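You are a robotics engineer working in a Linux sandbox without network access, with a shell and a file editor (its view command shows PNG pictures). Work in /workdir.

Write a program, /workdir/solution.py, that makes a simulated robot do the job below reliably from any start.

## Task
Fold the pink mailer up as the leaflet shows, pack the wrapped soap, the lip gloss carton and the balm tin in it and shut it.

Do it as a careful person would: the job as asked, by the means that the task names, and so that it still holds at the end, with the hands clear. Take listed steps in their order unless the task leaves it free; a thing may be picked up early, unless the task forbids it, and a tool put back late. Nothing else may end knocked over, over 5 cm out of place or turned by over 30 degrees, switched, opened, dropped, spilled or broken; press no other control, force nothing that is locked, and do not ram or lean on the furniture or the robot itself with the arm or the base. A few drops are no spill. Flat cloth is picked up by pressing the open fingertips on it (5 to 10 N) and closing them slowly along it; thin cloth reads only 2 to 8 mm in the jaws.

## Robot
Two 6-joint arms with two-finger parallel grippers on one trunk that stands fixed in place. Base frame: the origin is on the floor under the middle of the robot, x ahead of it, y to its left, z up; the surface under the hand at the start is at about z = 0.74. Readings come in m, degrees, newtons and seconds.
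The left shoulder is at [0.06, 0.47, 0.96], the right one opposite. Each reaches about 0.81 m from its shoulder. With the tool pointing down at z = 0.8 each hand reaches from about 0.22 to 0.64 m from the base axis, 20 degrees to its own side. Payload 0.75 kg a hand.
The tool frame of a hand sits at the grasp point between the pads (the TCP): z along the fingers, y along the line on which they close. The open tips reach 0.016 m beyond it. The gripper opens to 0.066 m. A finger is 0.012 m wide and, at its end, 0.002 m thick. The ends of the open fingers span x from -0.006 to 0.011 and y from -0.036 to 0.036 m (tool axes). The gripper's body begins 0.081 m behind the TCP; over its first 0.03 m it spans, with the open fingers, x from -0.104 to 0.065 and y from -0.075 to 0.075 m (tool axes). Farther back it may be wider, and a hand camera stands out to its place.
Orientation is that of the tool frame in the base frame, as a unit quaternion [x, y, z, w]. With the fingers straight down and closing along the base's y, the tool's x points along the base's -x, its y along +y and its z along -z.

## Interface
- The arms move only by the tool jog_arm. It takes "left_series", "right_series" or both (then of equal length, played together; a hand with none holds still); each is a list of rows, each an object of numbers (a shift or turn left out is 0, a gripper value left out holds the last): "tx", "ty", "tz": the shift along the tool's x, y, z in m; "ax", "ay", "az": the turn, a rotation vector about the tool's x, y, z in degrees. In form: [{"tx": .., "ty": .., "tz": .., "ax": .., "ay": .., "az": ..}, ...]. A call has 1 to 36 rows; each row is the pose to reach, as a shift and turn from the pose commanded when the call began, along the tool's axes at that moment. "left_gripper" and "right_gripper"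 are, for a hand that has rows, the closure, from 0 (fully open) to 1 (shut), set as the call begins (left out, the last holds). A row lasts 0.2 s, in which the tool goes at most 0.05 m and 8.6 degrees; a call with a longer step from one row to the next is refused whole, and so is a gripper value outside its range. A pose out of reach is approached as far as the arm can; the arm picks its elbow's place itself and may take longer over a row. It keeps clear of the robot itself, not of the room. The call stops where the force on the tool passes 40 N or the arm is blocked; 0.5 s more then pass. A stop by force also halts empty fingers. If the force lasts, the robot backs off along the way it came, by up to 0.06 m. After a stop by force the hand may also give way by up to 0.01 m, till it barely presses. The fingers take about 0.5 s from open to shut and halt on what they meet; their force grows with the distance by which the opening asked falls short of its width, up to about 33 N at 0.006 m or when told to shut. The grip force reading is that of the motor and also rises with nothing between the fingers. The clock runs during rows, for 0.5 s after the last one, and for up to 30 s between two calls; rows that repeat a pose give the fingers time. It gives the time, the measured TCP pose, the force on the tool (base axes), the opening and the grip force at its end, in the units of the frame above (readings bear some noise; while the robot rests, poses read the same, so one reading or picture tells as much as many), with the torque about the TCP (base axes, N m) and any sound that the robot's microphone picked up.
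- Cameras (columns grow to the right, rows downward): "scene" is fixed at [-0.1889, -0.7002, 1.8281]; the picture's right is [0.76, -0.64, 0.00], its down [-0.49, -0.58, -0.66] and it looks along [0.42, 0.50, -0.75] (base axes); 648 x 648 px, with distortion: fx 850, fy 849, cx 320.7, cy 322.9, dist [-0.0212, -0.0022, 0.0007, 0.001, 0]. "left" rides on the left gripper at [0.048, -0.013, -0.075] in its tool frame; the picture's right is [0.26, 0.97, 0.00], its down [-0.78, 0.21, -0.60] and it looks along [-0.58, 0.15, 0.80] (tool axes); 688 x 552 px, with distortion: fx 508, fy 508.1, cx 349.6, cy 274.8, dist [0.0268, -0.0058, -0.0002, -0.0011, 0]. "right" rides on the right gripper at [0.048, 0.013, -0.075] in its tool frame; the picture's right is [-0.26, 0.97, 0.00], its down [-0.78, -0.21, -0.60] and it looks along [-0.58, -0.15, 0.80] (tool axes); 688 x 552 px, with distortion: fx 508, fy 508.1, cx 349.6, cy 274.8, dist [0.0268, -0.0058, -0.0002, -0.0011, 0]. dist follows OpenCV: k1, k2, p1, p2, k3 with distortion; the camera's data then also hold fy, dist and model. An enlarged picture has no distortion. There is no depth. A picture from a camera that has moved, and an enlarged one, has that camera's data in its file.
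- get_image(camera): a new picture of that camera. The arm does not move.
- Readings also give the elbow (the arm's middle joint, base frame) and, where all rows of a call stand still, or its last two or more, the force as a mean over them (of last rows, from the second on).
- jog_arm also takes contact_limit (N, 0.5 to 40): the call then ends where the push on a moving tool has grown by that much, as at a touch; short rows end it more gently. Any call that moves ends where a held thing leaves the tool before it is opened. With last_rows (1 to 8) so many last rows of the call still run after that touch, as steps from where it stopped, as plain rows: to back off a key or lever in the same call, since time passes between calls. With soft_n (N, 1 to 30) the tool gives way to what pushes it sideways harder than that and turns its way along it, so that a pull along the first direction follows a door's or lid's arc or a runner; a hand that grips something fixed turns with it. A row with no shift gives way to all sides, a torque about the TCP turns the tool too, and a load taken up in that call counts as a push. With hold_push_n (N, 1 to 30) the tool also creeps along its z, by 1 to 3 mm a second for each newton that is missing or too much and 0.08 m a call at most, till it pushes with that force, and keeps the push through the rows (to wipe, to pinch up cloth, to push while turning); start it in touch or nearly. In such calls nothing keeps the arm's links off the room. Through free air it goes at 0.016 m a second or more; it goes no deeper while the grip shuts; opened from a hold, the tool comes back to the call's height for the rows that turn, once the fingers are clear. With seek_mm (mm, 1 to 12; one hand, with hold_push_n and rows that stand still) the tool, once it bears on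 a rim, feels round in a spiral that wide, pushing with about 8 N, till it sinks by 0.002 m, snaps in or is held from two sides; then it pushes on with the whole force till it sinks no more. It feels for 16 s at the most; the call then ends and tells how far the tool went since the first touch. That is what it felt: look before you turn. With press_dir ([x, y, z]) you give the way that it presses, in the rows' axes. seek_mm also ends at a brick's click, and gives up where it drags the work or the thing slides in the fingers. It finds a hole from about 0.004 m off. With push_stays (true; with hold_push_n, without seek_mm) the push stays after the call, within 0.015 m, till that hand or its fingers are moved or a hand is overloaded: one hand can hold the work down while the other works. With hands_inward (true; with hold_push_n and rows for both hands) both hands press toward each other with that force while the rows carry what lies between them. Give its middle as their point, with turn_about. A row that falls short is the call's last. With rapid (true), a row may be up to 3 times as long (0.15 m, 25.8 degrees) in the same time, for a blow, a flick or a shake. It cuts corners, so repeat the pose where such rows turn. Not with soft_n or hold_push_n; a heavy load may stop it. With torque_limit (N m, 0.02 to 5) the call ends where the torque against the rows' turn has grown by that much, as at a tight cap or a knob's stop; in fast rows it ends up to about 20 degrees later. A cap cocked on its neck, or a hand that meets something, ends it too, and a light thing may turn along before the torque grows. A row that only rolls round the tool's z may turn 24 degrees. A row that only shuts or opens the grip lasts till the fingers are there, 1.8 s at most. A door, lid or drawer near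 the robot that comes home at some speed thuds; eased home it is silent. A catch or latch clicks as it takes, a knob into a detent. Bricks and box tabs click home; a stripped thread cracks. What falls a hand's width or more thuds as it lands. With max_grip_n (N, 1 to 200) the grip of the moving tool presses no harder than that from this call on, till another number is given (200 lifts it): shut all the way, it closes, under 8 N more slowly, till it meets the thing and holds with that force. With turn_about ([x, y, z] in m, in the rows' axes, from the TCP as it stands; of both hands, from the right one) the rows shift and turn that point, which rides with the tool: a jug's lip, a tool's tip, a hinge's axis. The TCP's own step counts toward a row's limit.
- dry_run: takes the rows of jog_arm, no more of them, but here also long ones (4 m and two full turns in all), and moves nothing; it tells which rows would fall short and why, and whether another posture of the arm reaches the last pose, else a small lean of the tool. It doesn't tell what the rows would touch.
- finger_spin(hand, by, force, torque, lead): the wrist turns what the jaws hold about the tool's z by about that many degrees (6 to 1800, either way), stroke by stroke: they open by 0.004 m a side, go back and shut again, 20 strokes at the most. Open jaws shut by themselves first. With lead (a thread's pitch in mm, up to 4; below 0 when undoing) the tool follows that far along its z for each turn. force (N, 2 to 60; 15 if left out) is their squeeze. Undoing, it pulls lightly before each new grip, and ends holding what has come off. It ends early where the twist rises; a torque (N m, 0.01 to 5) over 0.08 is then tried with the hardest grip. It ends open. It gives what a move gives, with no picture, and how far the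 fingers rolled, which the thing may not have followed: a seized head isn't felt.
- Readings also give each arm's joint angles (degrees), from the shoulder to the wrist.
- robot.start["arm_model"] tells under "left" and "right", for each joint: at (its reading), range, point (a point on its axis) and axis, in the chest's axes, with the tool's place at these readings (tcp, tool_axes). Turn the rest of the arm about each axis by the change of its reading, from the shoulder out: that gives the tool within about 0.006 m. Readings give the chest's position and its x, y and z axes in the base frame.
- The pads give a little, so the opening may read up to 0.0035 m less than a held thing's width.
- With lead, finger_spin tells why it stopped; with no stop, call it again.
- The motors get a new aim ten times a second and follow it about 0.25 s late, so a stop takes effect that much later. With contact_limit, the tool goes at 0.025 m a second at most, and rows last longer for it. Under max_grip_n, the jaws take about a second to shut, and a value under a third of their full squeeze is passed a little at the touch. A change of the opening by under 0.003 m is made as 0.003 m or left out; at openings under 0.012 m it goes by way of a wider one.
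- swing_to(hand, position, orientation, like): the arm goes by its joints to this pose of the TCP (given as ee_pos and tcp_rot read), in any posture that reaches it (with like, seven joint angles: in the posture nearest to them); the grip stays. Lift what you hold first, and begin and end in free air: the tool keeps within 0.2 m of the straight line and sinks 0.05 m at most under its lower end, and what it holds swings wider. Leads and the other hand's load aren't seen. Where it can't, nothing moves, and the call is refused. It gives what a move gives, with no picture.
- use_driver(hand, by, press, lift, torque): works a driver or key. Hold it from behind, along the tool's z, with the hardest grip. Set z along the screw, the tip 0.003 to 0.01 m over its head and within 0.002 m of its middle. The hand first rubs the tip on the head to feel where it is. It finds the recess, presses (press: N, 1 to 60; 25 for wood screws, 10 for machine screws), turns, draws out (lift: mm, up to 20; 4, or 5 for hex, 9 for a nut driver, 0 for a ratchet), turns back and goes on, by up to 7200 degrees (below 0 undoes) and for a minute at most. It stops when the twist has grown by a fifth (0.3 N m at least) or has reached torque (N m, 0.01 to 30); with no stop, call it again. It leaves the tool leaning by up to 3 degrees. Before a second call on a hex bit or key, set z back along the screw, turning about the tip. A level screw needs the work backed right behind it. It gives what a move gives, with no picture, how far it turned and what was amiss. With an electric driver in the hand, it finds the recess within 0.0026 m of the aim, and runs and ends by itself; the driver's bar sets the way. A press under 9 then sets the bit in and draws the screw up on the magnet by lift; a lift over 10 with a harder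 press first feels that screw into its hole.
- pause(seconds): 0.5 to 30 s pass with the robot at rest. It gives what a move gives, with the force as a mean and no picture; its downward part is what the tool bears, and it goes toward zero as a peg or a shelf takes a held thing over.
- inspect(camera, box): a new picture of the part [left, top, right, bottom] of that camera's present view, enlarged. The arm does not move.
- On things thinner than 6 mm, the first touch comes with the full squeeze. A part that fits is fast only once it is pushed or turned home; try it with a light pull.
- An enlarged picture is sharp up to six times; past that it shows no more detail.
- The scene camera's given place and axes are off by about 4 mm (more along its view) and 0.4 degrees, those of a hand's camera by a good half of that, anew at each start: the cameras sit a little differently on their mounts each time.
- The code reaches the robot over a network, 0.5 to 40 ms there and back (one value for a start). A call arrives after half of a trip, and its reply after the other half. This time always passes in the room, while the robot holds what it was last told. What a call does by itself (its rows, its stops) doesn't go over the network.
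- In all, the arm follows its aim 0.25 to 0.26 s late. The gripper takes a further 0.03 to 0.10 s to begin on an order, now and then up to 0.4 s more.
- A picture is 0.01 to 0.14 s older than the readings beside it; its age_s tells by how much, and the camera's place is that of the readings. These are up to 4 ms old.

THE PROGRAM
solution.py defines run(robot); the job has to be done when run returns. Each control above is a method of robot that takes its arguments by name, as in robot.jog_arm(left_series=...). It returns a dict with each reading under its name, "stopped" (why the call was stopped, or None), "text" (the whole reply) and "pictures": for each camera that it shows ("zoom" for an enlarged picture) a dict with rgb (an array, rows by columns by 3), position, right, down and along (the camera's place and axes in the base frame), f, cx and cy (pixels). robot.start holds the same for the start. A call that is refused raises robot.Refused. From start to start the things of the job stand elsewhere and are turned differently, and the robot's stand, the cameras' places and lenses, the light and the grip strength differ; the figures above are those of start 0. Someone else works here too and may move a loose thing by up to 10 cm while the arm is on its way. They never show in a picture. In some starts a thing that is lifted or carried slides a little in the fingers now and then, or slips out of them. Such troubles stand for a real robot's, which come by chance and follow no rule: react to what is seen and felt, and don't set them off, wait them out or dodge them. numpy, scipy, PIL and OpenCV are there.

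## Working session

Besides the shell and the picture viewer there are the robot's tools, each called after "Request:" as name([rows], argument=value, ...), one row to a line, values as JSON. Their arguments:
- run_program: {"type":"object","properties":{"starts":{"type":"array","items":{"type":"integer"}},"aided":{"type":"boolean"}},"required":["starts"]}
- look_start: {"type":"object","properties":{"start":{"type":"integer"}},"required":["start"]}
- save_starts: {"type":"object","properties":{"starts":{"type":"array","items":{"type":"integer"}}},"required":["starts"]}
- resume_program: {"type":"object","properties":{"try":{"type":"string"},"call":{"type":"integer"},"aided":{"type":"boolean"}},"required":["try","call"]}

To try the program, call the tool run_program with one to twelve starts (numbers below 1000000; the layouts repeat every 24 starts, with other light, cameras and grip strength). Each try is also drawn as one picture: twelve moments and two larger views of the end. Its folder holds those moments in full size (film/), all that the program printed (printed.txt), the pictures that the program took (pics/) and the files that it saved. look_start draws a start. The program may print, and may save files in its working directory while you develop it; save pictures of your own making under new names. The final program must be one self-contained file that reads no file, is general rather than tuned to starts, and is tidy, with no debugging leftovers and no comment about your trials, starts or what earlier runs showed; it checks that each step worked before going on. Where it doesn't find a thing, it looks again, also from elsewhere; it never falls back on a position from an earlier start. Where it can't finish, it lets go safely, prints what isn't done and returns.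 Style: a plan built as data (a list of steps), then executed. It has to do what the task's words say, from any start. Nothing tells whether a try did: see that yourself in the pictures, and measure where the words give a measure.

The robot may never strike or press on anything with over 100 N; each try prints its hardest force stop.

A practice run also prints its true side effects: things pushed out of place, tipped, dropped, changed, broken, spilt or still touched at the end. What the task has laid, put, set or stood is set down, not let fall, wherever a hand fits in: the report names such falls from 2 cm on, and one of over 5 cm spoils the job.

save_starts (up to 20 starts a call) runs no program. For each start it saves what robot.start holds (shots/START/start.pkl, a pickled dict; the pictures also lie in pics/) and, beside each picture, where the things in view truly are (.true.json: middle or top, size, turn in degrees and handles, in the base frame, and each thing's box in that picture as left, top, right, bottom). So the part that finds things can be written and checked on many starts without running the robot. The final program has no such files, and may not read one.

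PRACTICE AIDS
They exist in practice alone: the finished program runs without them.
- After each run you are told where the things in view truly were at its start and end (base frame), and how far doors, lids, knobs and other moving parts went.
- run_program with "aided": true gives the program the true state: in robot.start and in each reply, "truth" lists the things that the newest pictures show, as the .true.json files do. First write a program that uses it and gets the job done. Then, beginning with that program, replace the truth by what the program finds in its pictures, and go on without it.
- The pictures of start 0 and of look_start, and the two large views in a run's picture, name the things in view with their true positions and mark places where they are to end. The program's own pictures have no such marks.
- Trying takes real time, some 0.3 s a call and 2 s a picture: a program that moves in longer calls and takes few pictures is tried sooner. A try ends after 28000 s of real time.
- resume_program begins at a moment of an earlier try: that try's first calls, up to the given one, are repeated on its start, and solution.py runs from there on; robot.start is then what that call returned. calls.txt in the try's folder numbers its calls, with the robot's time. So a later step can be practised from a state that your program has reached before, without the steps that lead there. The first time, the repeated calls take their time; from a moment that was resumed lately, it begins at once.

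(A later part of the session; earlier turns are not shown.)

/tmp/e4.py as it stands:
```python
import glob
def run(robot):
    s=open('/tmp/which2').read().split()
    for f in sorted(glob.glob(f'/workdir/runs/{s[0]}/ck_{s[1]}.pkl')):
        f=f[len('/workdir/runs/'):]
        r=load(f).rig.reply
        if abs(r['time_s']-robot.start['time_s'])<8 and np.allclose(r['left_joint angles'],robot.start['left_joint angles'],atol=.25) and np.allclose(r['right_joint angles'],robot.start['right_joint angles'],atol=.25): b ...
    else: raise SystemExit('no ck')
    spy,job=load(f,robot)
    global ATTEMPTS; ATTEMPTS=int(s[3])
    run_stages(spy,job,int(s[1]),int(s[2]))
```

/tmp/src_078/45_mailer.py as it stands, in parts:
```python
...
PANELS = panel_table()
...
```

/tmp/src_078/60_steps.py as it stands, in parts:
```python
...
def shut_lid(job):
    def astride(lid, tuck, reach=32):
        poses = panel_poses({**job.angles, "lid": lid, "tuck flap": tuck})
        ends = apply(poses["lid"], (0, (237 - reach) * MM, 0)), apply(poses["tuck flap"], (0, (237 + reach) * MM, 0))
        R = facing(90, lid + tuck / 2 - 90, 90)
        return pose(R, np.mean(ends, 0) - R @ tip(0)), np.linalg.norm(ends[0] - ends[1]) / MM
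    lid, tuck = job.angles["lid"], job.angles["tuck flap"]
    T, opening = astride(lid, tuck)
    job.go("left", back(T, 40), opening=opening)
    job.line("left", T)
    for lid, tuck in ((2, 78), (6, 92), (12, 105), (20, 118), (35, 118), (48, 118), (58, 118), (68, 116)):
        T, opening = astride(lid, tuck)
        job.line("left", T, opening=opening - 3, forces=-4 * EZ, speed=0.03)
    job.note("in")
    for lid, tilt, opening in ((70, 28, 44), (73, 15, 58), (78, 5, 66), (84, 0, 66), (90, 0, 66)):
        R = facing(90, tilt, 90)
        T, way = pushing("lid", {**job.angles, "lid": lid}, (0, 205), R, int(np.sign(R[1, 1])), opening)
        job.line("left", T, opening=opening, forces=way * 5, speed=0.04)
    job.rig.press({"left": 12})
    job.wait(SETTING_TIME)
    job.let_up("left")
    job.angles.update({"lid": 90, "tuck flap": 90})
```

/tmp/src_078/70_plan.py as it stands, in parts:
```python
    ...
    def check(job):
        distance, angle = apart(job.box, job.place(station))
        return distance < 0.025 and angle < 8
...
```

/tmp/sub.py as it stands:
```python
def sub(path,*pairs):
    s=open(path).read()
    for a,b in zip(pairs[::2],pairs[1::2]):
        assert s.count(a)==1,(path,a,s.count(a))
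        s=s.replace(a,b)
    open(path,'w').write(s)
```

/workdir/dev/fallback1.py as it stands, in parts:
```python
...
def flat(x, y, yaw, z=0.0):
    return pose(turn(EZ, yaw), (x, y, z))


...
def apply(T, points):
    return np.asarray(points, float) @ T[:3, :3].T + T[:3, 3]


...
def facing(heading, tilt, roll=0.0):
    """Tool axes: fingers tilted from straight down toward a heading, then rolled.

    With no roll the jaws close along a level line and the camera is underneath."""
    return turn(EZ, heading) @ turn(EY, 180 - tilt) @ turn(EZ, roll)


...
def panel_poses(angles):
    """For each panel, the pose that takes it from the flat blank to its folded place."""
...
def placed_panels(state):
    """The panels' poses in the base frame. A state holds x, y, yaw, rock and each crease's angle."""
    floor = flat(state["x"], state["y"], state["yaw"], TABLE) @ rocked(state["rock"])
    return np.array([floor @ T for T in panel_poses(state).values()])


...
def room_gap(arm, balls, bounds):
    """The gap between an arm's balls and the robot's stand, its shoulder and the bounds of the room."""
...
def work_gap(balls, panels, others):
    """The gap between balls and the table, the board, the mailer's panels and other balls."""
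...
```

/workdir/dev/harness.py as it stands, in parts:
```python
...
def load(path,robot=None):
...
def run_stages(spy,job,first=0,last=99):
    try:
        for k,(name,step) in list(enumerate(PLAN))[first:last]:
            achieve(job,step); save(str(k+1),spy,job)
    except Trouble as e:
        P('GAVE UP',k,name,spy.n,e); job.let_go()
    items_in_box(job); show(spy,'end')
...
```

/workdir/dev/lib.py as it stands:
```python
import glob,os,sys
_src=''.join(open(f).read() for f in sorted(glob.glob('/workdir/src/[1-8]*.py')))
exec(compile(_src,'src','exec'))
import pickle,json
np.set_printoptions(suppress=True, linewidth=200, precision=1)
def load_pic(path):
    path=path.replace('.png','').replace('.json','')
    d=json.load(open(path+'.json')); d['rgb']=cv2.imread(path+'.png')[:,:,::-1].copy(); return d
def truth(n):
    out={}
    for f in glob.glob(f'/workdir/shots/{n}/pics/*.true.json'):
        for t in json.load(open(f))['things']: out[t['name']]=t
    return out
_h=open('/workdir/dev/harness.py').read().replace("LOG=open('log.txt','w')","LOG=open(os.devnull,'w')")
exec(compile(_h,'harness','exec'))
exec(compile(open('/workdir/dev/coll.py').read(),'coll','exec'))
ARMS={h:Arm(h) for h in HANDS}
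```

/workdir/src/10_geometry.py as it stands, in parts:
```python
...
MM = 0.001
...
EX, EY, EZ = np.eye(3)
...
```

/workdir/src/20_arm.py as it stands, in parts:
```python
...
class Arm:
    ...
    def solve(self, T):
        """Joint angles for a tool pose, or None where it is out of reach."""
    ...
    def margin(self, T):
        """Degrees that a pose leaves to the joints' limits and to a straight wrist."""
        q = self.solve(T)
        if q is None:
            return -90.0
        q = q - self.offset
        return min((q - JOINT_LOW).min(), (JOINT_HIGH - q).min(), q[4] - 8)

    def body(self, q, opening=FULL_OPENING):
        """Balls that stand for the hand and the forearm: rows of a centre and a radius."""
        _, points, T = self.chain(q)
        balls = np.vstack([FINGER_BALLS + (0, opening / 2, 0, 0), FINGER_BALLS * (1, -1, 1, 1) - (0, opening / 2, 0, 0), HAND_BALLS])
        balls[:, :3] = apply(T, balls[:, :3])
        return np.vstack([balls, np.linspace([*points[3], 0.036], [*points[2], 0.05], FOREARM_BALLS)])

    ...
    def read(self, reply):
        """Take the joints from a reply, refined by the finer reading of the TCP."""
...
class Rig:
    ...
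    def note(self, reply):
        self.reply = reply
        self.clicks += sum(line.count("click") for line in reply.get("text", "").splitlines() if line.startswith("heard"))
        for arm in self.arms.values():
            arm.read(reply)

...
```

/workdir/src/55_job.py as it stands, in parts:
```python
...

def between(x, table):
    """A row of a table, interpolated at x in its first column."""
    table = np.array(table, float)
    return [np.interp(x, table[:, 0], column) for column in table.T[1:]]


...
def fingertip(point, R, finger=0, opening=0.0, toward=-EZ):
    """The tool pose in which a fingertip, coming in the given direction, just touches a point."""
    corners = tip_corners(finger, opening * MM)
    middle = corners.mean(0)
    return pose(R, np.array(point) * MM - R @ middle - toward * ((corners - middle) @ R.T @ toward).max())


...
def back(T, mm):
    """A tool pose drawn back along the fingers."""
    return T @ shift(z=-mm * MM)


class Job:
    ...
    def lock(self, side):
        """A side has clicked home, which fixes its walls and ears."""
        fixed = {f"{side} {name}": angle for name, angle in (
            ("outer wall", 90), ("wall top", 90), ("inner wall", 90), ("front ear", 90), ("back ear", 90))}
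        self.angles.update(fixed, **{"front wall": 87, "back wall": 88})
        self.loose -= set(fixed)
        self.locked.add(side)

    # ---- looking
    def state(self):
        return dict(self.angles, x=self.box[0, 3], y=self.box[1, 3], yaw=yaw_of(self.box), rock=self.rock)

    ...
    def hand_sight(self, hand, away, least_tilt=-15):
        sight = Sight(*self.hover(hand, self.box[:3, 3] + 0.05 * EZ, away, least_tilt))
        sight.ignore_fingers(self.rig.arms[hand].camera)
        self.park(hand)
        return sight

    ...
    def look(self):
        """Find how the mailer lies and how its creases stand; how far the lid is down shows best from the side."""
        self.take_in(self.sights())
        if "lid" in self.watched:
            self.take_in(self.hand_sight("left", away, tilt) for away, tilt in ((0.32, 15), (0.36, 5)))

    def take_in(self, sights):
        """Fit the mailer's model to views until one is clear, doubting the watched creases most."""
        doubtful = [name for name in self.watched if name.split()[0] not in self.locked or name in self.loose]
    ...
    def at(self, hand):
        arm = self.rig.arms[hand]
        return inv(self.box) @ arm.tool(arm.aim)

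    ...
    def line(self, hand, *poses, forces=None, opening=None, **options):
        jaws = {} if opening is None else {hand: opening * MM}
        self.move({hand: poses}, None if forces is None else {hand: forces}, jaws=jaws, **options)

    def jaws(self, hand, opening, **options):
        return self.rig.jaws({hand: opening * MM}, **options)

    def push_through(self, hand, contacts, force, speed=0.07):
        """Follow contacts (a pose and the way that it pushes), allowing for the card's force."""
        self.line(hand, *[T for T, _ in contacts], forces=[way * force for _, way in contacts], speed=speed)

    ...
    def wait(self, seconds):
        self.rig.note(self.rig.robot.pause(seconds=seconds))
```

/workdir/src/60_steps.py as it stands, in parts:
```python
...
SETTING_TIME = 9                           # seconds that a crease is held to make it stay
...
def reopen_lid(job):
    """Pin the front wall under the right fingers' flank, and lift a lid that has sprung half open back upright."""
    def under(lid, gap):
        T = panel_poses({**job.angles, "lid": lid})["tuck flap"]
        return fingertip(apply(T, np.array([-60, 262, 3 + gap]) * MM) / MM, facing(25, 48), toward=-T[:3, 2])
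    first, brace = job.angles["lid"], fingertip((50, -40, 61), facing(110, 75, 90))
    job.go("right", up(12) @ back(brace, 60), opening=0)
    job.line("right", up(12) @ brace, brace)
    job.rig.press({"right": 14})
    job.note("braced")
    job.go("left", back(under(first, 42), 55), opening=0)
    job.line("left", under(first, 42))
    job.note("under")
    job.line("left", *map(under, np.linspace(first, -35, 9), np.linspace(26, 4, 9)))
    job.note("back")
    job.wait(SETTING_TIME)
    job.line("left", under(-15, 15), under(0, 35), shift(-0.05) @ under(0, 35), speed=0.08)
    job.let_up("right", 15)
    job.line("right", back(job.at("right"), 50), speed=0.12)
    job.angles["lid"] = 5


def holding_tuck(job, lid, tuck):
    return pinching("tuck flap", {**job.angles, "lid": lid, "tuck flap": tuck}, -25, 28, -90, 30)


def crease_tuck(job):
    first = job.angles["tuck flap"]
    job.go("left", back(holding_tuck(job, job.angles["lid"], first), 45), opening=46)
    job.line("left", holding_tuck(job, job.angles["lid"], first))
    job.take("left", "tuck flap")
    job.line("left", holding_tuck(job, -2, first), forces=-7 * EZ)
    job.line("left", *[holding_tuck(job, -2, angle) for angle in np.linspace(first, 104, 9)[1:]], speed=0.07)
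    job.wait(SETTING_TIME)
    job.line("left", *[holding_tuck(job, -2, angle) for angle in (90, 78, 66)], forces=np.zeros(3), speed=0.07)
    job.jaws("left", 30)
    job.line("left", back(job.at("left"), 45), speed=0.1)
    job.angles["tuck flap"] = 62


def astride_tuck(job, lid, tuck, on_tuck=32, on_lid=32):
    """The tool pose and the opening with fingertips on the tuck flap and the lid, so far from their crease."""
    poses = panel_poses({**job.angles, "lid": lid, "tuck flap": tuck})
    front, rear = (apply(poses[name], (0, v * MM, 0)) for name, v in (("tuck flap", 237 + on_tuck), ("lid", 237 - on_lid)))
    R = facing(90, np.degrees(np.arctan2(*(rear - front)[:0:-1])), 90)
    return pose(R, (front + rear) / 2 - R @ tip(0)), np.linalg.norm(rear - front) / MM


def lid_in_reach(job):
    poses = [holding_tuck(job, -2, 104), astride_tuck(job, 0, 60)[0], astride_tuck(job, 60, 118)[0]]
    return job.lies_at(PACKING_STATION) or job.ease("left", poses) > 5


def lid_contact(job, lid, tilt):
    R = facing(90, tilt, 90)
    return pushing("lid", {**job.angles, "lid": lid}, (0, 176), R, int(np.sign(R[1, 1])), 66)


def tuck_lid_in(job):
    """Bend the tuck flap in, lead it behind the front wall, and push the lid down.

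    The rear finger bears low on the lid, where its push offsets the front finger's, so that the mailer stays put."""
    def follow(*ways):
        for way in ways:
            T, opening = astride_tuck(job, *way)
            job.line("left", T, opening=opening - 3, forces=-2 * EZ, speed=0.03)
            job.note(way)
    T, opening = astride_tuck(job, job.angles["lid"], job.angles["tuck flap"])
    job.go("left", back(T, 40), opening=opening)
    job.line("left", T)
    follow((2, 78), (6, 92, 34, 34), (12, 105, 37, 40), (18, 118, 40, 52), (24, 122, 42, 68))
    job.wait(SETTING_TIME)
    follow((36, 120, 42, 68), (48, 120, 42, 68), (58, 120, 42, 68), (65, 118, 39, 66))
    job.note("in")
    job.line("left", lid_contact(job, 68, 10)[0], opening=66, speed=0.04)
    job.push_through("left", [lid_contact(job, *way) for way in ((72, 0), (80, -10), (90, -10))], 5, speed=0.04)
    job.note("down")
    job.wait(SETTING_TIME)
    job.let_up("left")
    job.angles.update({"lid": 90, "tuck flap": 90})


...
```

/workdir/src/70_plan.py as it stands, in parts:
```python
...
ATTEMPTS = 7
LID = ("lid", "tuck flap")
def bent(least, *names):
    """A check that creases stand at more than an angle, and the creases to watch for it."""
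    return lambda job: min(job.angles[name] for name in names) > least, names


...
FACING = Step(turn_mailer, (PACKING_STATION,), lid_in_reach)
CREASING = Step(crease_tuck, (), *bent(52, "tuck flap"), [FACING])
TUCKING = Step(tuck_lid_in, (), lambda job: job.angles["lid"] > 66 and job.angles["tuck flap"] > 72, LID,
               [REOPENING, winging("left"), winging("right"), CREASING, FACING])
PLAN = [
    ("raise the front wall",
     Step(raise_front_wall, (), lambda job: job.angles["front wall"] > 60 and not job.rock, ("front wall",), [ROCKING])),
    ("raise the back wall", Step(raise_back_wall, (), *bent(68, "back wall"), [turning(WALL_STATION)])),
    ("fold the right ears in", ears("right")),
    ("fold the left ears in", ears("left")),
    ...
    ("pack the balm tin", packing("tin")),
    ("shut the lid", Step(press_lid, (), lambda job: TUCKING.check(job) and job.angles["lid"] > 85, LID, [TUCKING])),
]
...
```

```bash
cd /workdir; cat > /tmp/ed.py <<'E'
exec(open('/tmp/sub.py').read())
sub('src/55_job.py','''        self.angles.update(fixed, **{"front wall": 87, "back wall": 88})
        self.loose -= set(fixed)
        self.locked.add(side)
''','''        if self.locked:
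            fixed.update({"front wall": 89, "back wall": 90})
        self.angles.update({"front wall": 87, "back wall": 88}, **fixed)
        self.loose -= set(fixed)
        self.locked.add(side)
''','''            self.take_in(self.hand_sight("left", away, tilt) for away, tilt in ((0.32, 15), (0.36, 5)))
''','''            self.take_in(self.hand_sight("left", away, tilt) for away, tilt in ((0.32, 15), (0.36, 5)))
        if self.angles["lid"] > TUCKED:
            self.angles.update(dict.fromkeys(("tuck flap", "left lid wing", "right lid wing"), 92))
''','''def between(x, table):''','''TUCKED = 72    # only with its flaps inside the walls does the lid stay farther down than this


def between(x, table):''')
sub('src/60_steps.py','''    job.line("left", holding_tuck(job, -2, first), forces=-7 * EZ)
    job.line("left", *[holding_tuck(job, -2, angle) for angle in np.linspace(first, 104, 9)[1:]], speed=0.07)
    job.wait(SETTING_TIME)
    job.line("left", *[holding_tuck(job, -2, angle) for angle in (90, 78, 66)], forces=np.zeros(3), speed=0.07)
    job.jaws("left", 30)
    job.line("left", back(job.at("left"), 45), speed=0.1)
    job.angles["tuck flap"] = 62
''','''    job.line("left", holding_tuck(job, -2, first), forces=-7 * EZ)
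    job.line("left", *[holding_tuck(job, *way) for way in np.linspace((-2, first), (-20, 120), 10)[1:]], speed=0.07)
    job.note("creased")
    job.wait(SETTING_TIME)
    job.line("left", *[holding_tuck(job, *way) for way in ((-16, 105), (-12, 90), (-9, 75))], forces=np.zeros(3), speed=0.07)
    job.jaws("left", 30)
    job.line("left", back(job.at("left"), 45), speed=0.1)
    job.angles.update({"lid": -9, "tuck flap": 72})
''','holding_tuck(job, -2, 104), astride_tuck(job, 0, 60)[0]','holding_tuck(job, -20, 120), astride_tuck(job, -9, 72)[0]',
'(0, 176), R,','(0, 189), R,',
'''    T, opening = astride_tuck(job, job.angles["lid"], job.angles["tuck flap"])
''','''    first = job.angles["lid"]
    T, opening = astride_tuck(job, first, job.angles["tuck flap"], 36, 36)
''',
'''    follow((2, 78), (6, 92, 34, 34), (12, 105, 37, 40), (18, 118, 40, 52), (24, 122, 42, 68))
    job.wait(SETTING_TIME)
    follow((36, 120, 42, 68), (48, 120, 42, 68), (58, 120, 42, 68), (65, 118, 39, 66))
    job.note("in")
    job.line("left", lid_contact(job, 68, 10)[0], opening=66, speed=0.04)
    job.push_through("left", [lid_contact(job, *way) for way in ((72, 0), (80, -10), (90, -10))], 5, speed=0.04)
''','''    follow((first + 4, 88, 36, 36), (first + 10, 100, 38, 40), (first + 17, 111, 40, 46), (first + 24, 120, 41, 54))
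    job.wait(SETTING_TIME)
    follow(*[(lid, 120, 41, 54) for lid in np.linspace(first + 24, 60, 5)[1:]], (69, 118, 39, 52))
    job.note("in")
    job.line("left", lid_contact(job, 71, 15)[0], opening=66, speed=0.04)
    job.note("open")
    job.push_through("left", [lid_contact(job, *way) for way in ((76, 5), (82, -5), (90, -10))], 5, speed=0.04)
''')
sub('src/70_plan.py','''lambda job: job.angles["lid"] > 66 and job.angles["tuck flap"] > 72, LID''','''lambda job: job.angles["lid"] > TUCKED, LID''',
'lambda job: TUCKING.check(job) and job.angles["lid"] > 85','lambda job: job.angles["lid"] > 86')
E
python3 /tmp/ed.py
python3 - <<'E'
s=open('/tmp/e4.py').read()
s=s.replace("    global ATTEMPTS;","    if len(job.locked)==2 and 'back wall' in job.loose:\n        job.angles['lid']+=job.angles['back wall']-90; job.angles.update({'back wall':90,'front wall':89}); job.loose-={'back wall','front wall'}\n    global ATTEMPTS;")
open('/tmp/e4.py','w').write(s)
E
echo "095_* 12 13 1" > /tmp/which2; dev/mk.sh < /tmp/e4.py
```

```text
(no output)
```

Request:
resume_program(try="095_start121", call=455, aided=true)

```text
start 121: the program ran to its end; ended at 1181 s after 49 calls; force stops 0; side effects: none; picture: runs/096_start121/film.png
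truly, at the start (base frame, m): pink mailer middle [0.353, 0.077, 0.741], turned -77.0 degrees; wrapped soap middle [0.44, -0.227, 0.755], turned -4.0 degrees; pink mailer inside top [0.357, 0.078, 0.743], turned -77.0 degrees; lip gloss carton middle [0.434, -0.311, 0.755], turned -4.0 degrees; balm tin middle [0.429, -0.391, 0.754], turned -4.0 degrees; pink mailer right outer wall middle [0.381, -0.044, 0.741], turned to -0.0 degrees (shut 90.0, open 0.0); pink mailer front wall middle [0.265, 0.057, 0.741], turned to 0.0 degrees (shut 90.0, open 0.0); pink mailer right front ear middle [0.292, -0.056, 0.741], turned to -0.0 degrees (shut 90.0, open 0.0); pink mailer back wall middle [0.442, 0.098, 0.741], turned to -0.0 degrees (shut 90.0, open 0.0); pink mailer right wall top middle [0.389, -0.078, 0.741], turned to 0.0 degrees (shut 90.0, open 0.0); pink mailer right back ear middle [0.466, -0.016, 0.741], turned to 0.0 degrees (shut 90.0, open 0.0); project board middle [0.434, -0.311, 0.743], turned -4.0 degrees; pink mailer right inner wall middle [0.396, -0.112, 0.741], turned to 0.0 degrees (shut 90.0, open 0.0); pink mailer left outer wall middle [0.326, 0.199, 0.741], turned to -0.0 degrees (shut 90.0, open 0.0); pink mailer left front ear middle [0.241, 0.171, 0.741], turned to -0.0 degrees (shut 90.0, open 0.0); pink mailer left back ear middle [0.415, 0.21, 0.741], turned to 0.0 degrees (shut 90.0, open 0.0)
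truly, at the end (base frame, m): pink mailer middle [0.371, 0.097, 0.741], turned -27.0 degrees; pillow mist middle [0.336, -0.77, 0.786], turned -90.0 degrees; project board middle [0.434, -0.311, 0.743], turned -4.0 degrees; pink mailer left wall top middle [0.291, 0.138, 0.805], turned to 79.6 degrees (shut 90.0, open 0.0); pink mailer back wall middle [0.398, 0.149, 0.773], turned to 91.2 degrees (shut 90.0, open 0.0); pink mailer left lid wing middle [0.299, 0.134, 0.779], turned to 90.4 degrees (shut 90.0, open 0.0); pink mailer left outer wall middle [0.288, 0.139, 0.773], turned to 89.7 degrees (shut 90.0, open 0.0); pink mailer left inner wall middle [0.294, 0.136, 0.775], turned to 99.6 degrees (shut 90.0, open 0.0); pink mailer lid middle [0.371, 0.097, 0.802], turned to 91.1 degrees (shut 90.0, open 0.0); pink mailer left front ear middle [0.276, 0.108, 0.772], turned to 89.5 degrees (shut 90.0, open 0.0); tray middle [0.506, -0.8, 0.757], turned -90.0 degrees
truly, parts that move: pink mailer right outer wall turns from 90 (shut) to 0 (open) degrees: -0 at the start, -0 to 90.5 on the way, 89.7 at the end; pink mailer front wall turns from 90 (shut) to 0 (open) degrees: 0 at the start, 0 to 137.7 on the way, 89.2 at the end; pink mailer right front ear turns from 90 (shut) to 0 (open) degrees: -0 at the start, -4.2 to 147.5 on the way, 89.5 at the end; pink mailer back wall turns from 90 (shut) to 0 (open) degrees: -0 at the start, -0.1 to 144.9 on the way, 91.2 at the end; pink mailer right wall top turns from 90 (shut) to 0 (open) degrees: 0 at the start, -0.2 to 91.8 on the way, 79.4 at the end; pink mailer right back ear turns from 90 (shut) to 0 (open) degrees: 0 at the start, -20 to 142.6 on the way, 89.5 at the end; pink mailer right inner wall turns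 from 90 (shut) to 0 (open) degrees: 0 at the start, 0 to 103.4 on the way, 99.9 at the end; pink mailer left outer wall turns from 90 (shut) to 0 (open) degrees: -0 at the start, -0 to 90.4 on the way, 89.7 at the end
#461 creased l:m[-1 -1  3] op2 r:m[-1 -0 -1] op66 box(-1,3,1,z10,t10) bw=89 lbe=90 lfe=90 liw=100 llwi=90 low=90 lwto=80 rlwi=96 rwto=79 tuf=114
#467 LOOK 0.89 1s at(371,110,-26) err(-1,-1,-0.1) rock 0/0 liw=90/100 lwto=90/80 tuf=68/68
#467 crease_tuck done l:m[1 1 0] op30 r:m[-2 -0 -0] op66 box(-1,-1,-0,z0,t0) tuf=68
#471 (np.float64(2.307930836067343), 88, 36, 36) l:m[0 1 2] op51 r:m[-2 -0 -0] op66 box(-1,-1,-0,z0,t0) l=5 rbe=90 riw=100 tuf=82
#472 (np.float64(8.307930836067342), 100, 38, 40) l:m[ 1 -0  3] op49 r:m[-2 -0 -0] op66 box(-1,-1,-0,z0,t0) l=10 row=90 tuf=96
#473 (np.float64(15.307930836067342), 111, 40, 46) l:m[ 1 -1  3] op49 r:m[-1 -0  0] op66 box(-1,-1,-0,z0,t0) fw=89 l=15 tuf=109
#474 (np.float64(22.307930836067342), 120, 41, 54) l:m[ 1 -1  4] op49 r:m[-1 -0  0] op66 box(-1,-1,-0,z0,t0) l=19 tuf=119
#476 (np.float64(31.730948127050507), 120, 41, 54) l:m[1 1 4] op49 r:m[-1 -0  0] op66 box(0,-1,-0,z0,t0) l=27 tuf=121
#477 (np.float64(41.15396541803367), 120, 41, 54) l:m[1 0 5] op49 r:m[-1 -0  0] op66 box(0,-1,-0,z0,t0) l=36
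#478 (np.float64(50.57698270901683), 120, 41, 54) l:m[ 2 -1  5] op49 r:m[-1 -0  0] op66 box(0,-1,-0,z0,t0) l=45 rfe=90
#479 (np.float64(60.0), 120, 41, 54) l:m[ 2 -2  5] op49 r:m[-1 -0  0] op66 box(0,-1,-0,z0,t0) l=55
#480 (69, 118, 39, 52) l:m[ 1 -1  4] op48 r:m[-1 -0  0] op66 box(0,-1,-0,z0,t0) l=65
#480 in l:m[ 1 -1  4] op48 r:m[-1 -0  0] op66 box(0,-1,-0,z0,t0) 
#481 open l:m[3 1 5] op66 r:m[-1 -0  0] op66 box(2,-7,-1,z0,t0) l=62 tuf=105
#482 down l:m[ 2 -1  4] op66 r:m[-1 -0  0] op66 box(1,-8,-1,z0,t0) l=85 tuf=94
#489 LOOK 0.73 HAND 11s at(373,100,-27) err(-4,-0,-0.3) rock 0/0 l=84/85 liw=90/100 lwto=90/80
#489 tuck_lid_in done l:m[-0 -1  1] op66 r:m[-1 -0  1] op66 box(-4,-0,-0,z0,t0) 
#503 LOOK 0.82 HAND 15s at(372,101,-26) err(-3,-1,-0.4) rock 0/0 l=91/91 liw=90/100 lwto=90/80
#503 press_lid done l:m[ 1 -0  1] op66 r:m[-1 -0  1] op66 box(-3,-1,-0,z0,t0) l=91
soap [-47.   0.  12.] 92 0
carton [-9.  4. 12.] 90 0
tin [44.  4. 11.] 116 0
#504 end ([0.371, 0.097, 0.741], -27.0, 0) bw=91 l=91 lfe=90 liw=100 llwi=90 low=90 lwto=80
```

```bash
cd /workdir; cat > /tmp/ed.py <<'E'
exec(open('/tmp/sub.py').read())
sub('src/60_steps.py','''            job.line("left", T, opening=opening - 3, forces=-2 * EZ, speed=0.03)
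            job.note(way)''','''            job.line("left", T, opening=opening - 3, forces=-4 * EZ, speed=0.03)
            job.note(f"{way[0]:.0f},{way[1]}")''','(69, 118, 39, 52))','(72, 118, 38, 52))',
'lid_contact(job, 71, 15)[0]','lid_contact(job, 76, 10)[0]','((76, 5), (82, -5), (90, -10))','((83, -3), (91, -10))',
'''    job.angles.update({"lid": -9, "tuck flap": 72})''','''    job.angles.update({"lid": -2, "tuck flap": 68})''',
'((-16, 105), (-12, 90), (-9, 75))','((-14, 104), (-8, 88), (-2, 72))','astride_tuck(job, -9, 72)','astride_tuck(job, -2, 68)')
E
python3 /tmp/ed.py; grep -n -A14 "^def show" dev/harness.py | cut -c1-220; dev/mk.sh < /tmp/e4.py
```

```text
28:def show(spy,tag='',out=True):
29-    m=spy.now.get('pink mailer')
30-    P(f'#{spy.n}',tag,(m['centre'],m['yaw'],m['tilt']) if m else None,' '.join(f"{n}={v:.0f}" for n,v in sorted(true_angles(spy).items()) if abs(v)>0.9),out=out)
31-def true_box(spy):
32-    t=spy.now; m=t['pink mailer']
33-    loc={'right outer wall':(0.094,0),'left outer wall':(-0.094,0),'front wall':(0,-0.0595),'back wall':(0,0.0595)}
34-    A=[(0,0)];Bp=[m['centre'][:2]]
35-    for k,v in loc.items():
36-        if 'pink mailer '+k in t: A.append(v);Bp.append(t['pink mailer '+k]['pivot'][:2])
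37-    A=np.array(A);Bp=np.array(Bp);a=A-A.mean(0);b=Bp-Bp.mean(0)
38-    yaw=np.degrees(np.arctan2((a[:,0]*b[:,1]-a[:,1]*b[:,0]).sum(),(a*b).sum())) if len(A)>3 else m['yaw']
39-    return flat(*(Bp.mean(0)-turn(EZ,yaw)[:2,:2]@A.mean(0)),yaw,0.74)
40-def save(name,spy,obj):
41-    rig=obj if isinstance(obj,Rig) else obj.rig
42-    r=rig.robot; rig.robot=None; rep=rig.reply; rig.reply={k:v for k,v in rep.items() if k!='pictures'}
```

Request:
resume_program(try="095_start123", call=374, aided=true)

```text
start 123: the program ran to its end; ended at 1011 s after 46 calls; force stops 0; side effects: none; picture: runs/097_start123/film.png
truly, at the start (base frame, m): pink mailer middle [0.409, 0.287, 0.741], turned -56.0 degrees; wrapped soap middle [0.451, -0.255, 0.755], turned 170.0 degrees; pink mailer inside top [0.413, 0.29, 0.743], turned -56.0 degrees; lip gloss carton middle [0.465, -0.171, 0.755], turned 170.0 degrees; balm tin middle [0.478, -0.092, 0.754], turned 170.0 degrees; pink mailer front wall middle [0.335, 0.236, 0.741], turned to 0.0 degrees (shut 90.0, open 0.0); pink mailer right front ear middle [0.401, 0.141, 0.741], turned to -0.0 degrees (shut 90.0, open 0.0); pink mailer right outer wall middle [0.48, 0.184, 0.741], turned to -0.0 degrees (shut 90.0, open 0.0); pink mailer right wall top middle [0.5, 0.156, 0.741], turned to 0.0 degrees (shut 90.0, open 0.0); project board middle [0.465, -0.171, 0.743], turned 170.0 degrees; pink mailer left front ear middle [0.27, 0.333, 0.741], turned to -0.0 degrees (shut 90.0, open 0.0); pink mailer right inner wall middle [0.519, 0.127, 0.741], turned to 0.0 degrees (shut 90.0, open 0.0); pink mailer back wall middle [0.484, 0.339, 0.741], turned to -0.0 degrees (shut 90.0, open 0.0); pink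 mailer right back ear middle [0.549, 0.242, 0.741], turned to 0.0 degrees (shut 90.0, open 0.0); pink mailer left outer wall middle [0.339, 0.391, 0.741], turned to -0.0 degrees (shut 90.0, open 0.0); pink mailer left wall top middle [0.319, 0.419, 0.741], turned to 0.0 degrees (shut 90.0, open 0.0)
truly, at the end (base frame, m): pink mailer middle [0.369, 0.115, 0.741], turned -26.0 degrees; pillow mist middle [0.486, -0.62, 0.786], turned -90.0 degrees; earplugs middle [0.476, -0.7, 0.752], turned -78.0 degrees; pink mailer left wall top middle [0.288, 0.156, 0.805], turned to 79.6 degrees (shut 90.0, open 0.0); pink mailer left outer wall middle [0.285, 0.157, 0.773], turned to 89.7 degrees (shut 90.0, open 0.0); pink mailer left lid wing middle [0.297, 0.152, 0.779], turned to 91.8 degrees (shut 90.0, open 0.0); pink mailer left inner wall middle [0.292, 0.154, 0.775], turned to 99.6 degrees (shut 90.0, open 0.0); pink mailer back wall middle [0.395, 0.168, 0.773], turned to 91.2 degrees (shut 90.0, open 0.0); pink mailer lid middle [0.369, 0.116, 0.802], turned to 91.1 degrees (shut 90.0, open 0.0); pink mailer left front ear middle [0.274, 0.126, 0.772], turned to 89.5 degrees (shut 90.0, open 0.0)
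truly, parts that move: pink mailer front wall turns from 90 (shut) to 0 (open) degrees: 0 at the start, -0.1 to 137.6 on the way, 89.2 at the end; pink mailer right front ear turns from 90 (shut) to 0 (open) degrees: -0 at the start, -4.2 to 144.3 on the way, 89.5 at the end; pink mailer right outer wall turns from 90 (shut) to 0 (open) degrees: -0 at the start, -0.6 to 90.4 on the way, 89.6 at the end; pink mailer right wall top turns from 90 (shut) to 0 (open) degrees: 0 at the start, 0 to 82.7 on the way, 81.1 at the end; pink mailer left front ear turns from 90 (shut) to 0 (open) degrees: -0 at the start, -4.2 to 153.9 on the way, 89.5 at the end; pink mailer right inner wall turns from 90 (shut) to 0 (open) degrees: 0 at the start, 0 to 103.1 on the way, 98.2 at the end; pink mailer back wall turns from 90 (shut) to 0 (open) degrees: -0 at the start, -0 to 142.6 on the way, 91.2 at the end; pink mailer right back ear turns from 90 (shut) to 0 (open) degrees: 0 at the start, -13.7 to 145.1 on the way, 89.5 at the end
#380 creased l:m[-0 -2  4] op2 r:m[-1 -2 -1] op66 box(-2,5,-0,z10,t9) bw=90 lbe=90 lfe=90 liw=100 llwi=92 low=90 lwto=80 rlwi=97 rwto=81 tuf=112
#386 LOOK 0.90 1s at(380,112,-27) err(-1,-1,-0.2) rock 0/0 liw=90/100 lwto=90/80 tuf=66/66
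#386 crease_tuck done l:m[ 0 -0  1] op30 r:m[-1 -2 -0] op66 box(-1,-1,-0,z0,t0) tuf=66
#390 6,88 l:m[0 0 3] op51 r:m[-1 -2 -0] op66 box(-2,-2,-0,z0,t0) l=8 rbe=90 riw=98 tuf=85
#391 12,100 l:m[0 0 4] op51 r:m[-1 -2 -0] op66 box(-2,-2,-0,z0,t0) fw=90 l=14 tuf=97
#392 19,111 l:m[ 0 -1  1] op48 r:m[-1 -2  0] op66 box(-2,-2,-0,z0,t0) l=17 tuf=116
#393 26,120 l:m[ 1 -4  5] op50 r:m[-1 -2  0] op66 box(-2,-2,-0,z0,t0) l=24 row=90
#395 35,120 l:m[ 1 -4  6] op50 r:m[-1 -2  0] op66 box(-1,-2,-0,z0,t0) l=32
#396 43,120 l:m[ 1 -5  5] op50 r:m[-1 -2  0] op66 box(-1,-2,-0,z0,t0) l=41
#397 52,120 l:m[ 1 -5  5] op50 r:m[-1 -2  0] op66 box(-1,-2,-0,z1,t0) l=50 rfe=90
#398 60,120 l:m[ 1 -3  3] op48 r:m[-1 -2  0] op66 box(-2,2,-0,z0,t0) l=61
#399 72,118 l:m[ 0 -1  1] op48 r:m[-1 -2  0] op66 box(-2,3,-0,z0,t0) l=73
#399 in l:m[ 0 -1  1] op48 r:m[-1 -2  0] op66 box(-2,3,-0,z0,t0) 
#400 open l:m[1 2 2] op66 r:m[-1 -2  1] op66 box(-1,-2,-0,z1,t0) tuf=102
#401 down l:m[1 1 3] op66 r:m[-1 -2  1] op66 box(-0,-3,-0,z0,t0) l=88 tuf=92
#408 LOOK 0.81 HAND 10s at(382,108,-28) err(-3,1,0.4) rock 0/0 l=86/88 liw=90/100 lwto=90/80
#408 tuck_lid_in done l:m[-0 -1  1] op66 r:m[-1 -2  1] op66 box(-3,0,0,z0,t0) 
#419 LOOK 0.75 HAND 10s at(381,108,-27) err(-2,1,0.3) rock 0/0 l=91/91 liw=90/100 lwto=90/80
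#419 press_lid done l:m[ 0 -1  1] op66 r:m[-1 -2  1] op66 box(-3,0,0,z0,t0) l=91
soap [-41.   5.  12.] -93 0
carton [-2.  2. 12.] -89 0
tin [46.  3. 11.] -103 0
#420 end ([0.369, 0.115, 0.741], -26.0, 0) bw=91 l=91 lfe=90 liw=100 llwi=92 low=90 lwto=80
```

Request:
resume_program(try="095_start130", call=395, aided=true)

```text
start 130: the program ran to its end; ended at 1054 s after 49 calls; force stops 0; side effects: none; picture: runs/098_start130/film.png
truly, at the start (base frame, m): pink mailer middle [0.323, 0.198, 0.741], turned -59.0 degrees; pink mailer inside top [0.327, 0.2, 0.743], turned -59.0 degrees; lip gloss carton middle [0.395, -0.28, 0.755], turned 111.0 degrees; balm tin middle [0.47, -0.251, 0.754], turned 111.0 degrees; pink mailer right outer wall middle [0.388, 0.092, 0.741], turned to -0.0 degrees (shut 90.0, open 0.0); pink mailer right front ear middle [0.308, 0.053, 0.741], turned to -0.0 degrees (shut 90.0, open 0.0); pink mailer right wall top middle [0.406, 0.062, 0.741], turned to 0.0 degrees (shut 90.0, open 0.0); pink mailer front wall middle [0.246, 0.151, 0.741], turned to 0.0 degrees (shut 90.0, open 0.0); pink mailer right inner wall middle [0.424, 0.033, 0.741], turned to 0.0 degrees (shut 90.0, open 0.0); pink mailer right back ear middle [0.46, 0.146, 0.741], turned to 0.0 degrees (shut 90.0, open 0.0); project board middle [0.395, -0.28, 0.743], turned 111.0 degrees; pink mailer back wall middle [0.4, 0.245, 0.741], turned to -0.0 degrees (shut 90.0, open 0.0); pink mailer left front ear middle [0.186, 0.251, 0.741], turned to -0.0 degrees (shut 90.0, open 0.0); pink mailer right lid wing middle [0.532, 0.202, 0.741], turned to 0.0 degrees (shut 90.0, open 0.0); pink mailer left outer wall middle [0.258, 0.305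, 0.741], turned to -0.0 degrees (shut 90.0, open 0.0); pink mailer lid middle [0.476, 0.292, 0.741], turned to -0.0 degrees (shut 90.0, open 0.0)
truly, at the end (base frame, m): pink mailer middle [0.352, 0.108, 0.741], turned -28.0 degrees; pink mailer left wall top middle [0.273, 0.151, 0.805], turned to 80.1 degrees (shut 90.0, open 0.0); project board middle [0.395, -0.28, 0.743], turned 111.0 degrees; pink mailer left outer wall middle [0.27, 0.153, 0.773], turned to 89.6 degrees (shut 90.0, open 0.0); pink mailer left lid wing middle [0.281, 0.147, 0.779], turned to 91.9 degrees (shut 90.0, open 0.0); pink mailer left inner wall middle [0.276, 0.149, 0.775], turned to 99.1 degrees (shut 90.0, open 0.0); pink mailer lid middle [0.352, 0.109, 0.802], turned to 91.1 degrees (shut 90.0, open 0.0); pink mailer back wall middle [0.38, 0.16, 0.773], turned to 91.2 degrees (shut 90.0, open 0.0); pillow mist middle [0.386, -0.72, 0.786], turned -90.0 degrees; pink mailer tuck flap middle [0.326, 0.059, 0.772], turned to 88.5 degrees (shut 90.0, open 0.0); pink mailer front wall middle [0.324, 0.056, 0.773], turned to 89.2 degrees (shut 90.0, open 0.0); pink mailer right wall top middle [0.432, 0.066, 0.805], turned to 80.7 degrees (shut 90.0, open 0.0); pink mailer right lid wing middle [0.423, 0.071, 0.779], turned to 94.7 degrees (shut 90.0, open 0.0); pink mailer right inner wall middle [0.428, 0.068, 0.775], turned to 98.5 degrees (shut 90.0, open 0.0); pink mailer right outer wall middle [0.435, 0.064, 0.773], turned to 89.6 degrees (shut 90.0, open 0.0)
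truly, parts that move: pink mailer right outer wall turns from 90 (shut) to 0 (open) degrees: -0 at the start, -0.3 to 90.5 on the way, 89.6 at the end; pink mailer right front ear turns from 90 (shut) to 0 (open) degrees: -0 at the start, -5 to 144.8 on the way, 89.5 at the end; pink mailer right wall top turns from 90 (shut) to 0 (open) degrees: 0 at the start, -0.1 to 87 on the way, 80.7 at the end; pink mailer front wall turns from 90 (shut) to 0 (open) degrees: 0 at the start, 0 to 138.2 on the way, 89.2 at the end; pink mailer right inner wall turns from 90 (shut) to 0 (open) degrees: 0 at the start, 0 to 107.2 on the way, 98.5 at the end; pink mailer right back ear turns from 90 (shut) to 0 (open) degrees: 0 at the start, -11.6 to 147.9 on the way, 89.5 at the end; pink mailer back wall turns from 90 (shut) to 0 (open) degrees: -0 at the start, -0 to 141.6 on the way, 91.2 at the end; pink mailer left front ear turns from 90 (shut) to 0 (open) degrees: -0 at the start, -5 to 151.9 on the way, 89.5 at the end
#401 creased l:m[-0 -3  4] op2 r:m[ 0 -2 -1] op66 box(0,5,-1,z10,t9) bw=90 fw=91 lbe=90 lfe=90 liw=99 llwi=92 low=90 lwto=80 rlwi=97 tuf=112
#407 LOOK 0.92 1s at(352,110,-28) err(-1,1,-0.5) rock 0/0 liw=90/99 lwto=90/80 tuf=71/66
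#407 crease_tuck done l:m[1 1 0] op30 r:m[ 0 -2 -0] op66 box(-1,2,-1,z0,t0) tuf=66
#411 6,88 l:m[-1  2  2] op51 r:m[ 0 -2 -0] op66 box(-2,0,-1,z0,t0) l=8 rbe=90 riw=98 rwto=81 tuf=84
#412 12,100 l:m[0 1 5] op51 r:m[ 0 -2  0] op66 box(-2,0,-1,z0,t0) l=12 row=90 tuf=95
#413 19,111 l:m[1 0 2] op49 r:m[ 0 -2  0] op66 box(-2,0,-1,z0,t0) l=18 tuf=111
#414 26,120 l:m[ 1 -1  5] op49 r:m[ 0 -2  0] op66 box(-2,0,-1,z0,t0) l=24 tuf=116
#416 34,120 l:m[ 1 -2  4] op49 r:m[ 0 -2  0] op66 box(-2,0,-1,z0,t0) l=34
#417 43,120 l:m[ 1 -3  4] op49 r:m[ 0 -2  0] op66 box(-2,0,-1,z0,t0) l=42 rfe=90
#418 51,120 l:m[ 1 -3  3] op49 r:m[ 0 -2  0] op66 box(-2,1,-1,z0,t0) l=52
#419 60,120 l:m[-1 -1  1] op49 r:m[ 0 -2  0] op66 box(-3,5,-1,z0,t0) l=62
STOP 420 stopped in row 2 (left hand): the held thing left the tool; the commanded pose is now the 
#423 72,118 l:m[-1  0  0] op47 r:m[ 0 -2  1] op66 box(-3,5,-1,z0,t0) l=73 rlwi=95
#423 in l:m[-1  0  0] op47 r:m[ 0 -2  1] op66 box(-3,5,-1,z0,t0) 
#424 open l:m[1 3 2] op66 r:m[ 0 -2  1] op66 box(0,-1,-1,z0,t0) tuf=102
#425 down l:m[0 1 3] op66 r:m[ 0 -2  1] op66 box(1,-2,-1,z0,t0) l=88 tuf=92
#432 LOOK 0.81 HAND 7s at(354,106,-28) err(-3,0,-0.4) rock 0/0 l=86/88 liw=90/99 lwto=90/80 tuf=92/92
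#432 tuck_lid_in done l:m[-0 -1  1] op66 r:m[ 0 -2  2] op66 box(-3,0,-0,z0,t0) 
#443 LOOK 0.77 HAND 7s at(354,105,-28) err(-3,0,-0.1) rock 0/0 l=87/91 liw=90/99 lwto=90/80 tuf=92/88
#443 press_lid done l:m[-1 -1 -0] op66 r:m[ 1 -2  3] op66 box(-3,-0,-0,z0,t0) l=91 tuf=88
carton [-5.  5. 12.] 91 0
tin [43.  6. 11.] -145 0
#444 end ([0.352, 0.108, 0.741], -28.0, 0) bw=91 fw=89 l=91 liw=99 llwi=92 low=90 lwto=80 riw=98 rlwi=95 rwto=81 tuf=88
```

```bash
cd /workdir; cat > /tmp/t.py <<'E'
import sys; sys.path.insert(0,'/workdir/dev')
from lib import *
import itertools
job=load('097_start123/ck_13.pkl'); job.box=flat(.36,.10,-27,job.box[2,3]); job.angles.update({'left lid wing':93,'right lid wing':93})
arm=job.rig.arms['left']; right=job.rig.arms['right']
brace=job.box@fingertip((50, -40, 61), facing(110, 75, 90)); rb=right.body(right.solve(brace),0)
def test(u,al,gap,h,t,roll=0):
    out=[]
    for lid,tuck in ((24,77),(40,75),(48,72),(54,55),(40,60)):
        ang={**job.angles,'lid':lid,'tuck flap':tuck}
        def under(l,g):
            T=panel_poses({**ang,'lid':l})['tuck flap']
            return fingertip(apply(T,np.array([u,237+al,3+g])*MM)/MM,facing(h,t,roll),toward=-T[:3,2])
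        Ps=dict(zip(PANELS,placed_panels({**job.state(),**ang})))
        way=[job.box@back(under(lid,gap),d) for d in (0,12,25,40,55)]
        m=min(arm.margin(T) for T in way+[job.box@under(-35,4),job.box@under(0,8)])
        if m<3: return -99,m,0
        b=np.array([arm.body(arm.solve(T),0) for T in way])
        out.append((work_gap(b,Ps,rb).min()*1000,m,room_gap(arm,b,job.bounds).min()*1000))
    return np.min(out,0)
print(test(-60,25,42,25,48))
res=[]
for p in itertools.product((-55,-40),(25,35),(22,30,38,46),(25,40,55),(48,58,68),(0,180)):
    r=test(*p); res.append((min(r[0],r[2]+5),p,r))
res.sort(key=lambda x:-x[0])
for r in res[:14]: print(r[1],np.round(r[2]))
E
python3 /tmp/t.py
```

```text
[-11.9  35.9  -1.3]
(-55, 35, 30, 25, 58, 0) [ -7.  27. -12.]
(-55, 35, 30, 25, 48, 180) [ -8.  39. -15.]
(-55, 35, 30, 40, 58, 0) [-10.  30. -12.]
(-55, 25, 30, 25, 48, 180) [-10.  39. -11.]
(-55, 25, 30, 25, 58, 0) [-10.  27.  -9.]
(-55, 35, 30, 25, 48, 0) [-11.  39.   7.]
(-55, 25, 30, 25, 48, 0) [-11.  39.  10.]
(-55, 35, 30, 40, 48, 180) [-11.  34. -14.]
(-55, 35, 30, 55, 58, 0) [-12.  24. -12.]
(-55, 25, 38, 25, 58, 0) [-12.  25. -16.]
(-55, 25, 30, 40, 58, 0) [-13.  30.  -9.]
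(-55, 25, 30, 40, 48, 180) [-13.  35. -11.]
(-55, 35, 30, 40, 48, 0) [-13.  34.   7.]
(-55, 35, 30, 55, 48, 180) [-13.  28. -14.]
```

```bash
cd /workdir; cat > /tmp/ed.py <<'E'
exec(open('/tmp/sub.py').read())
sub('src/60_steps.py','np.array([-60, 262, 3 + gap])','np.array([-55, 268, 3 + gap])','back(under(first, 42), 55)','back(under(first, 31), 55)',
'job.line("left", under(first, 42))','job.line("left", under(first, 31))','np.linspace(26, 4, 9)','np.linspace(20, 4, 9)')
sub('src/70_plan.py','bent(52, "tuck flap")','bent(58, "tuck flap")','job.angles["lid"] > 86','job.angles["lid"] > 84')
E
python3 /tmp/ed.py
cat > /tmp/e3.py <<'E'
def run(robot):
    s=open('/tmp/which').read().split()
    spy,job=load(s[0],robot)
    job.angles.update({'back wall':90,'front wall':89}); job.loose-={'back wall','front wall'}
    global ATTEMPTS; ATTEMPTS=3
    job.watched=PLAN[int(s[1])][1].watched
    job.look()
    run_stages(spy,job,int(s[1]),int(s[2]))
E
echo "086_start23/ck_13.pkl 12 13" > /tmp/which; dev/mk.sh < /tmp/e3.py
```

```text
(no output)
```

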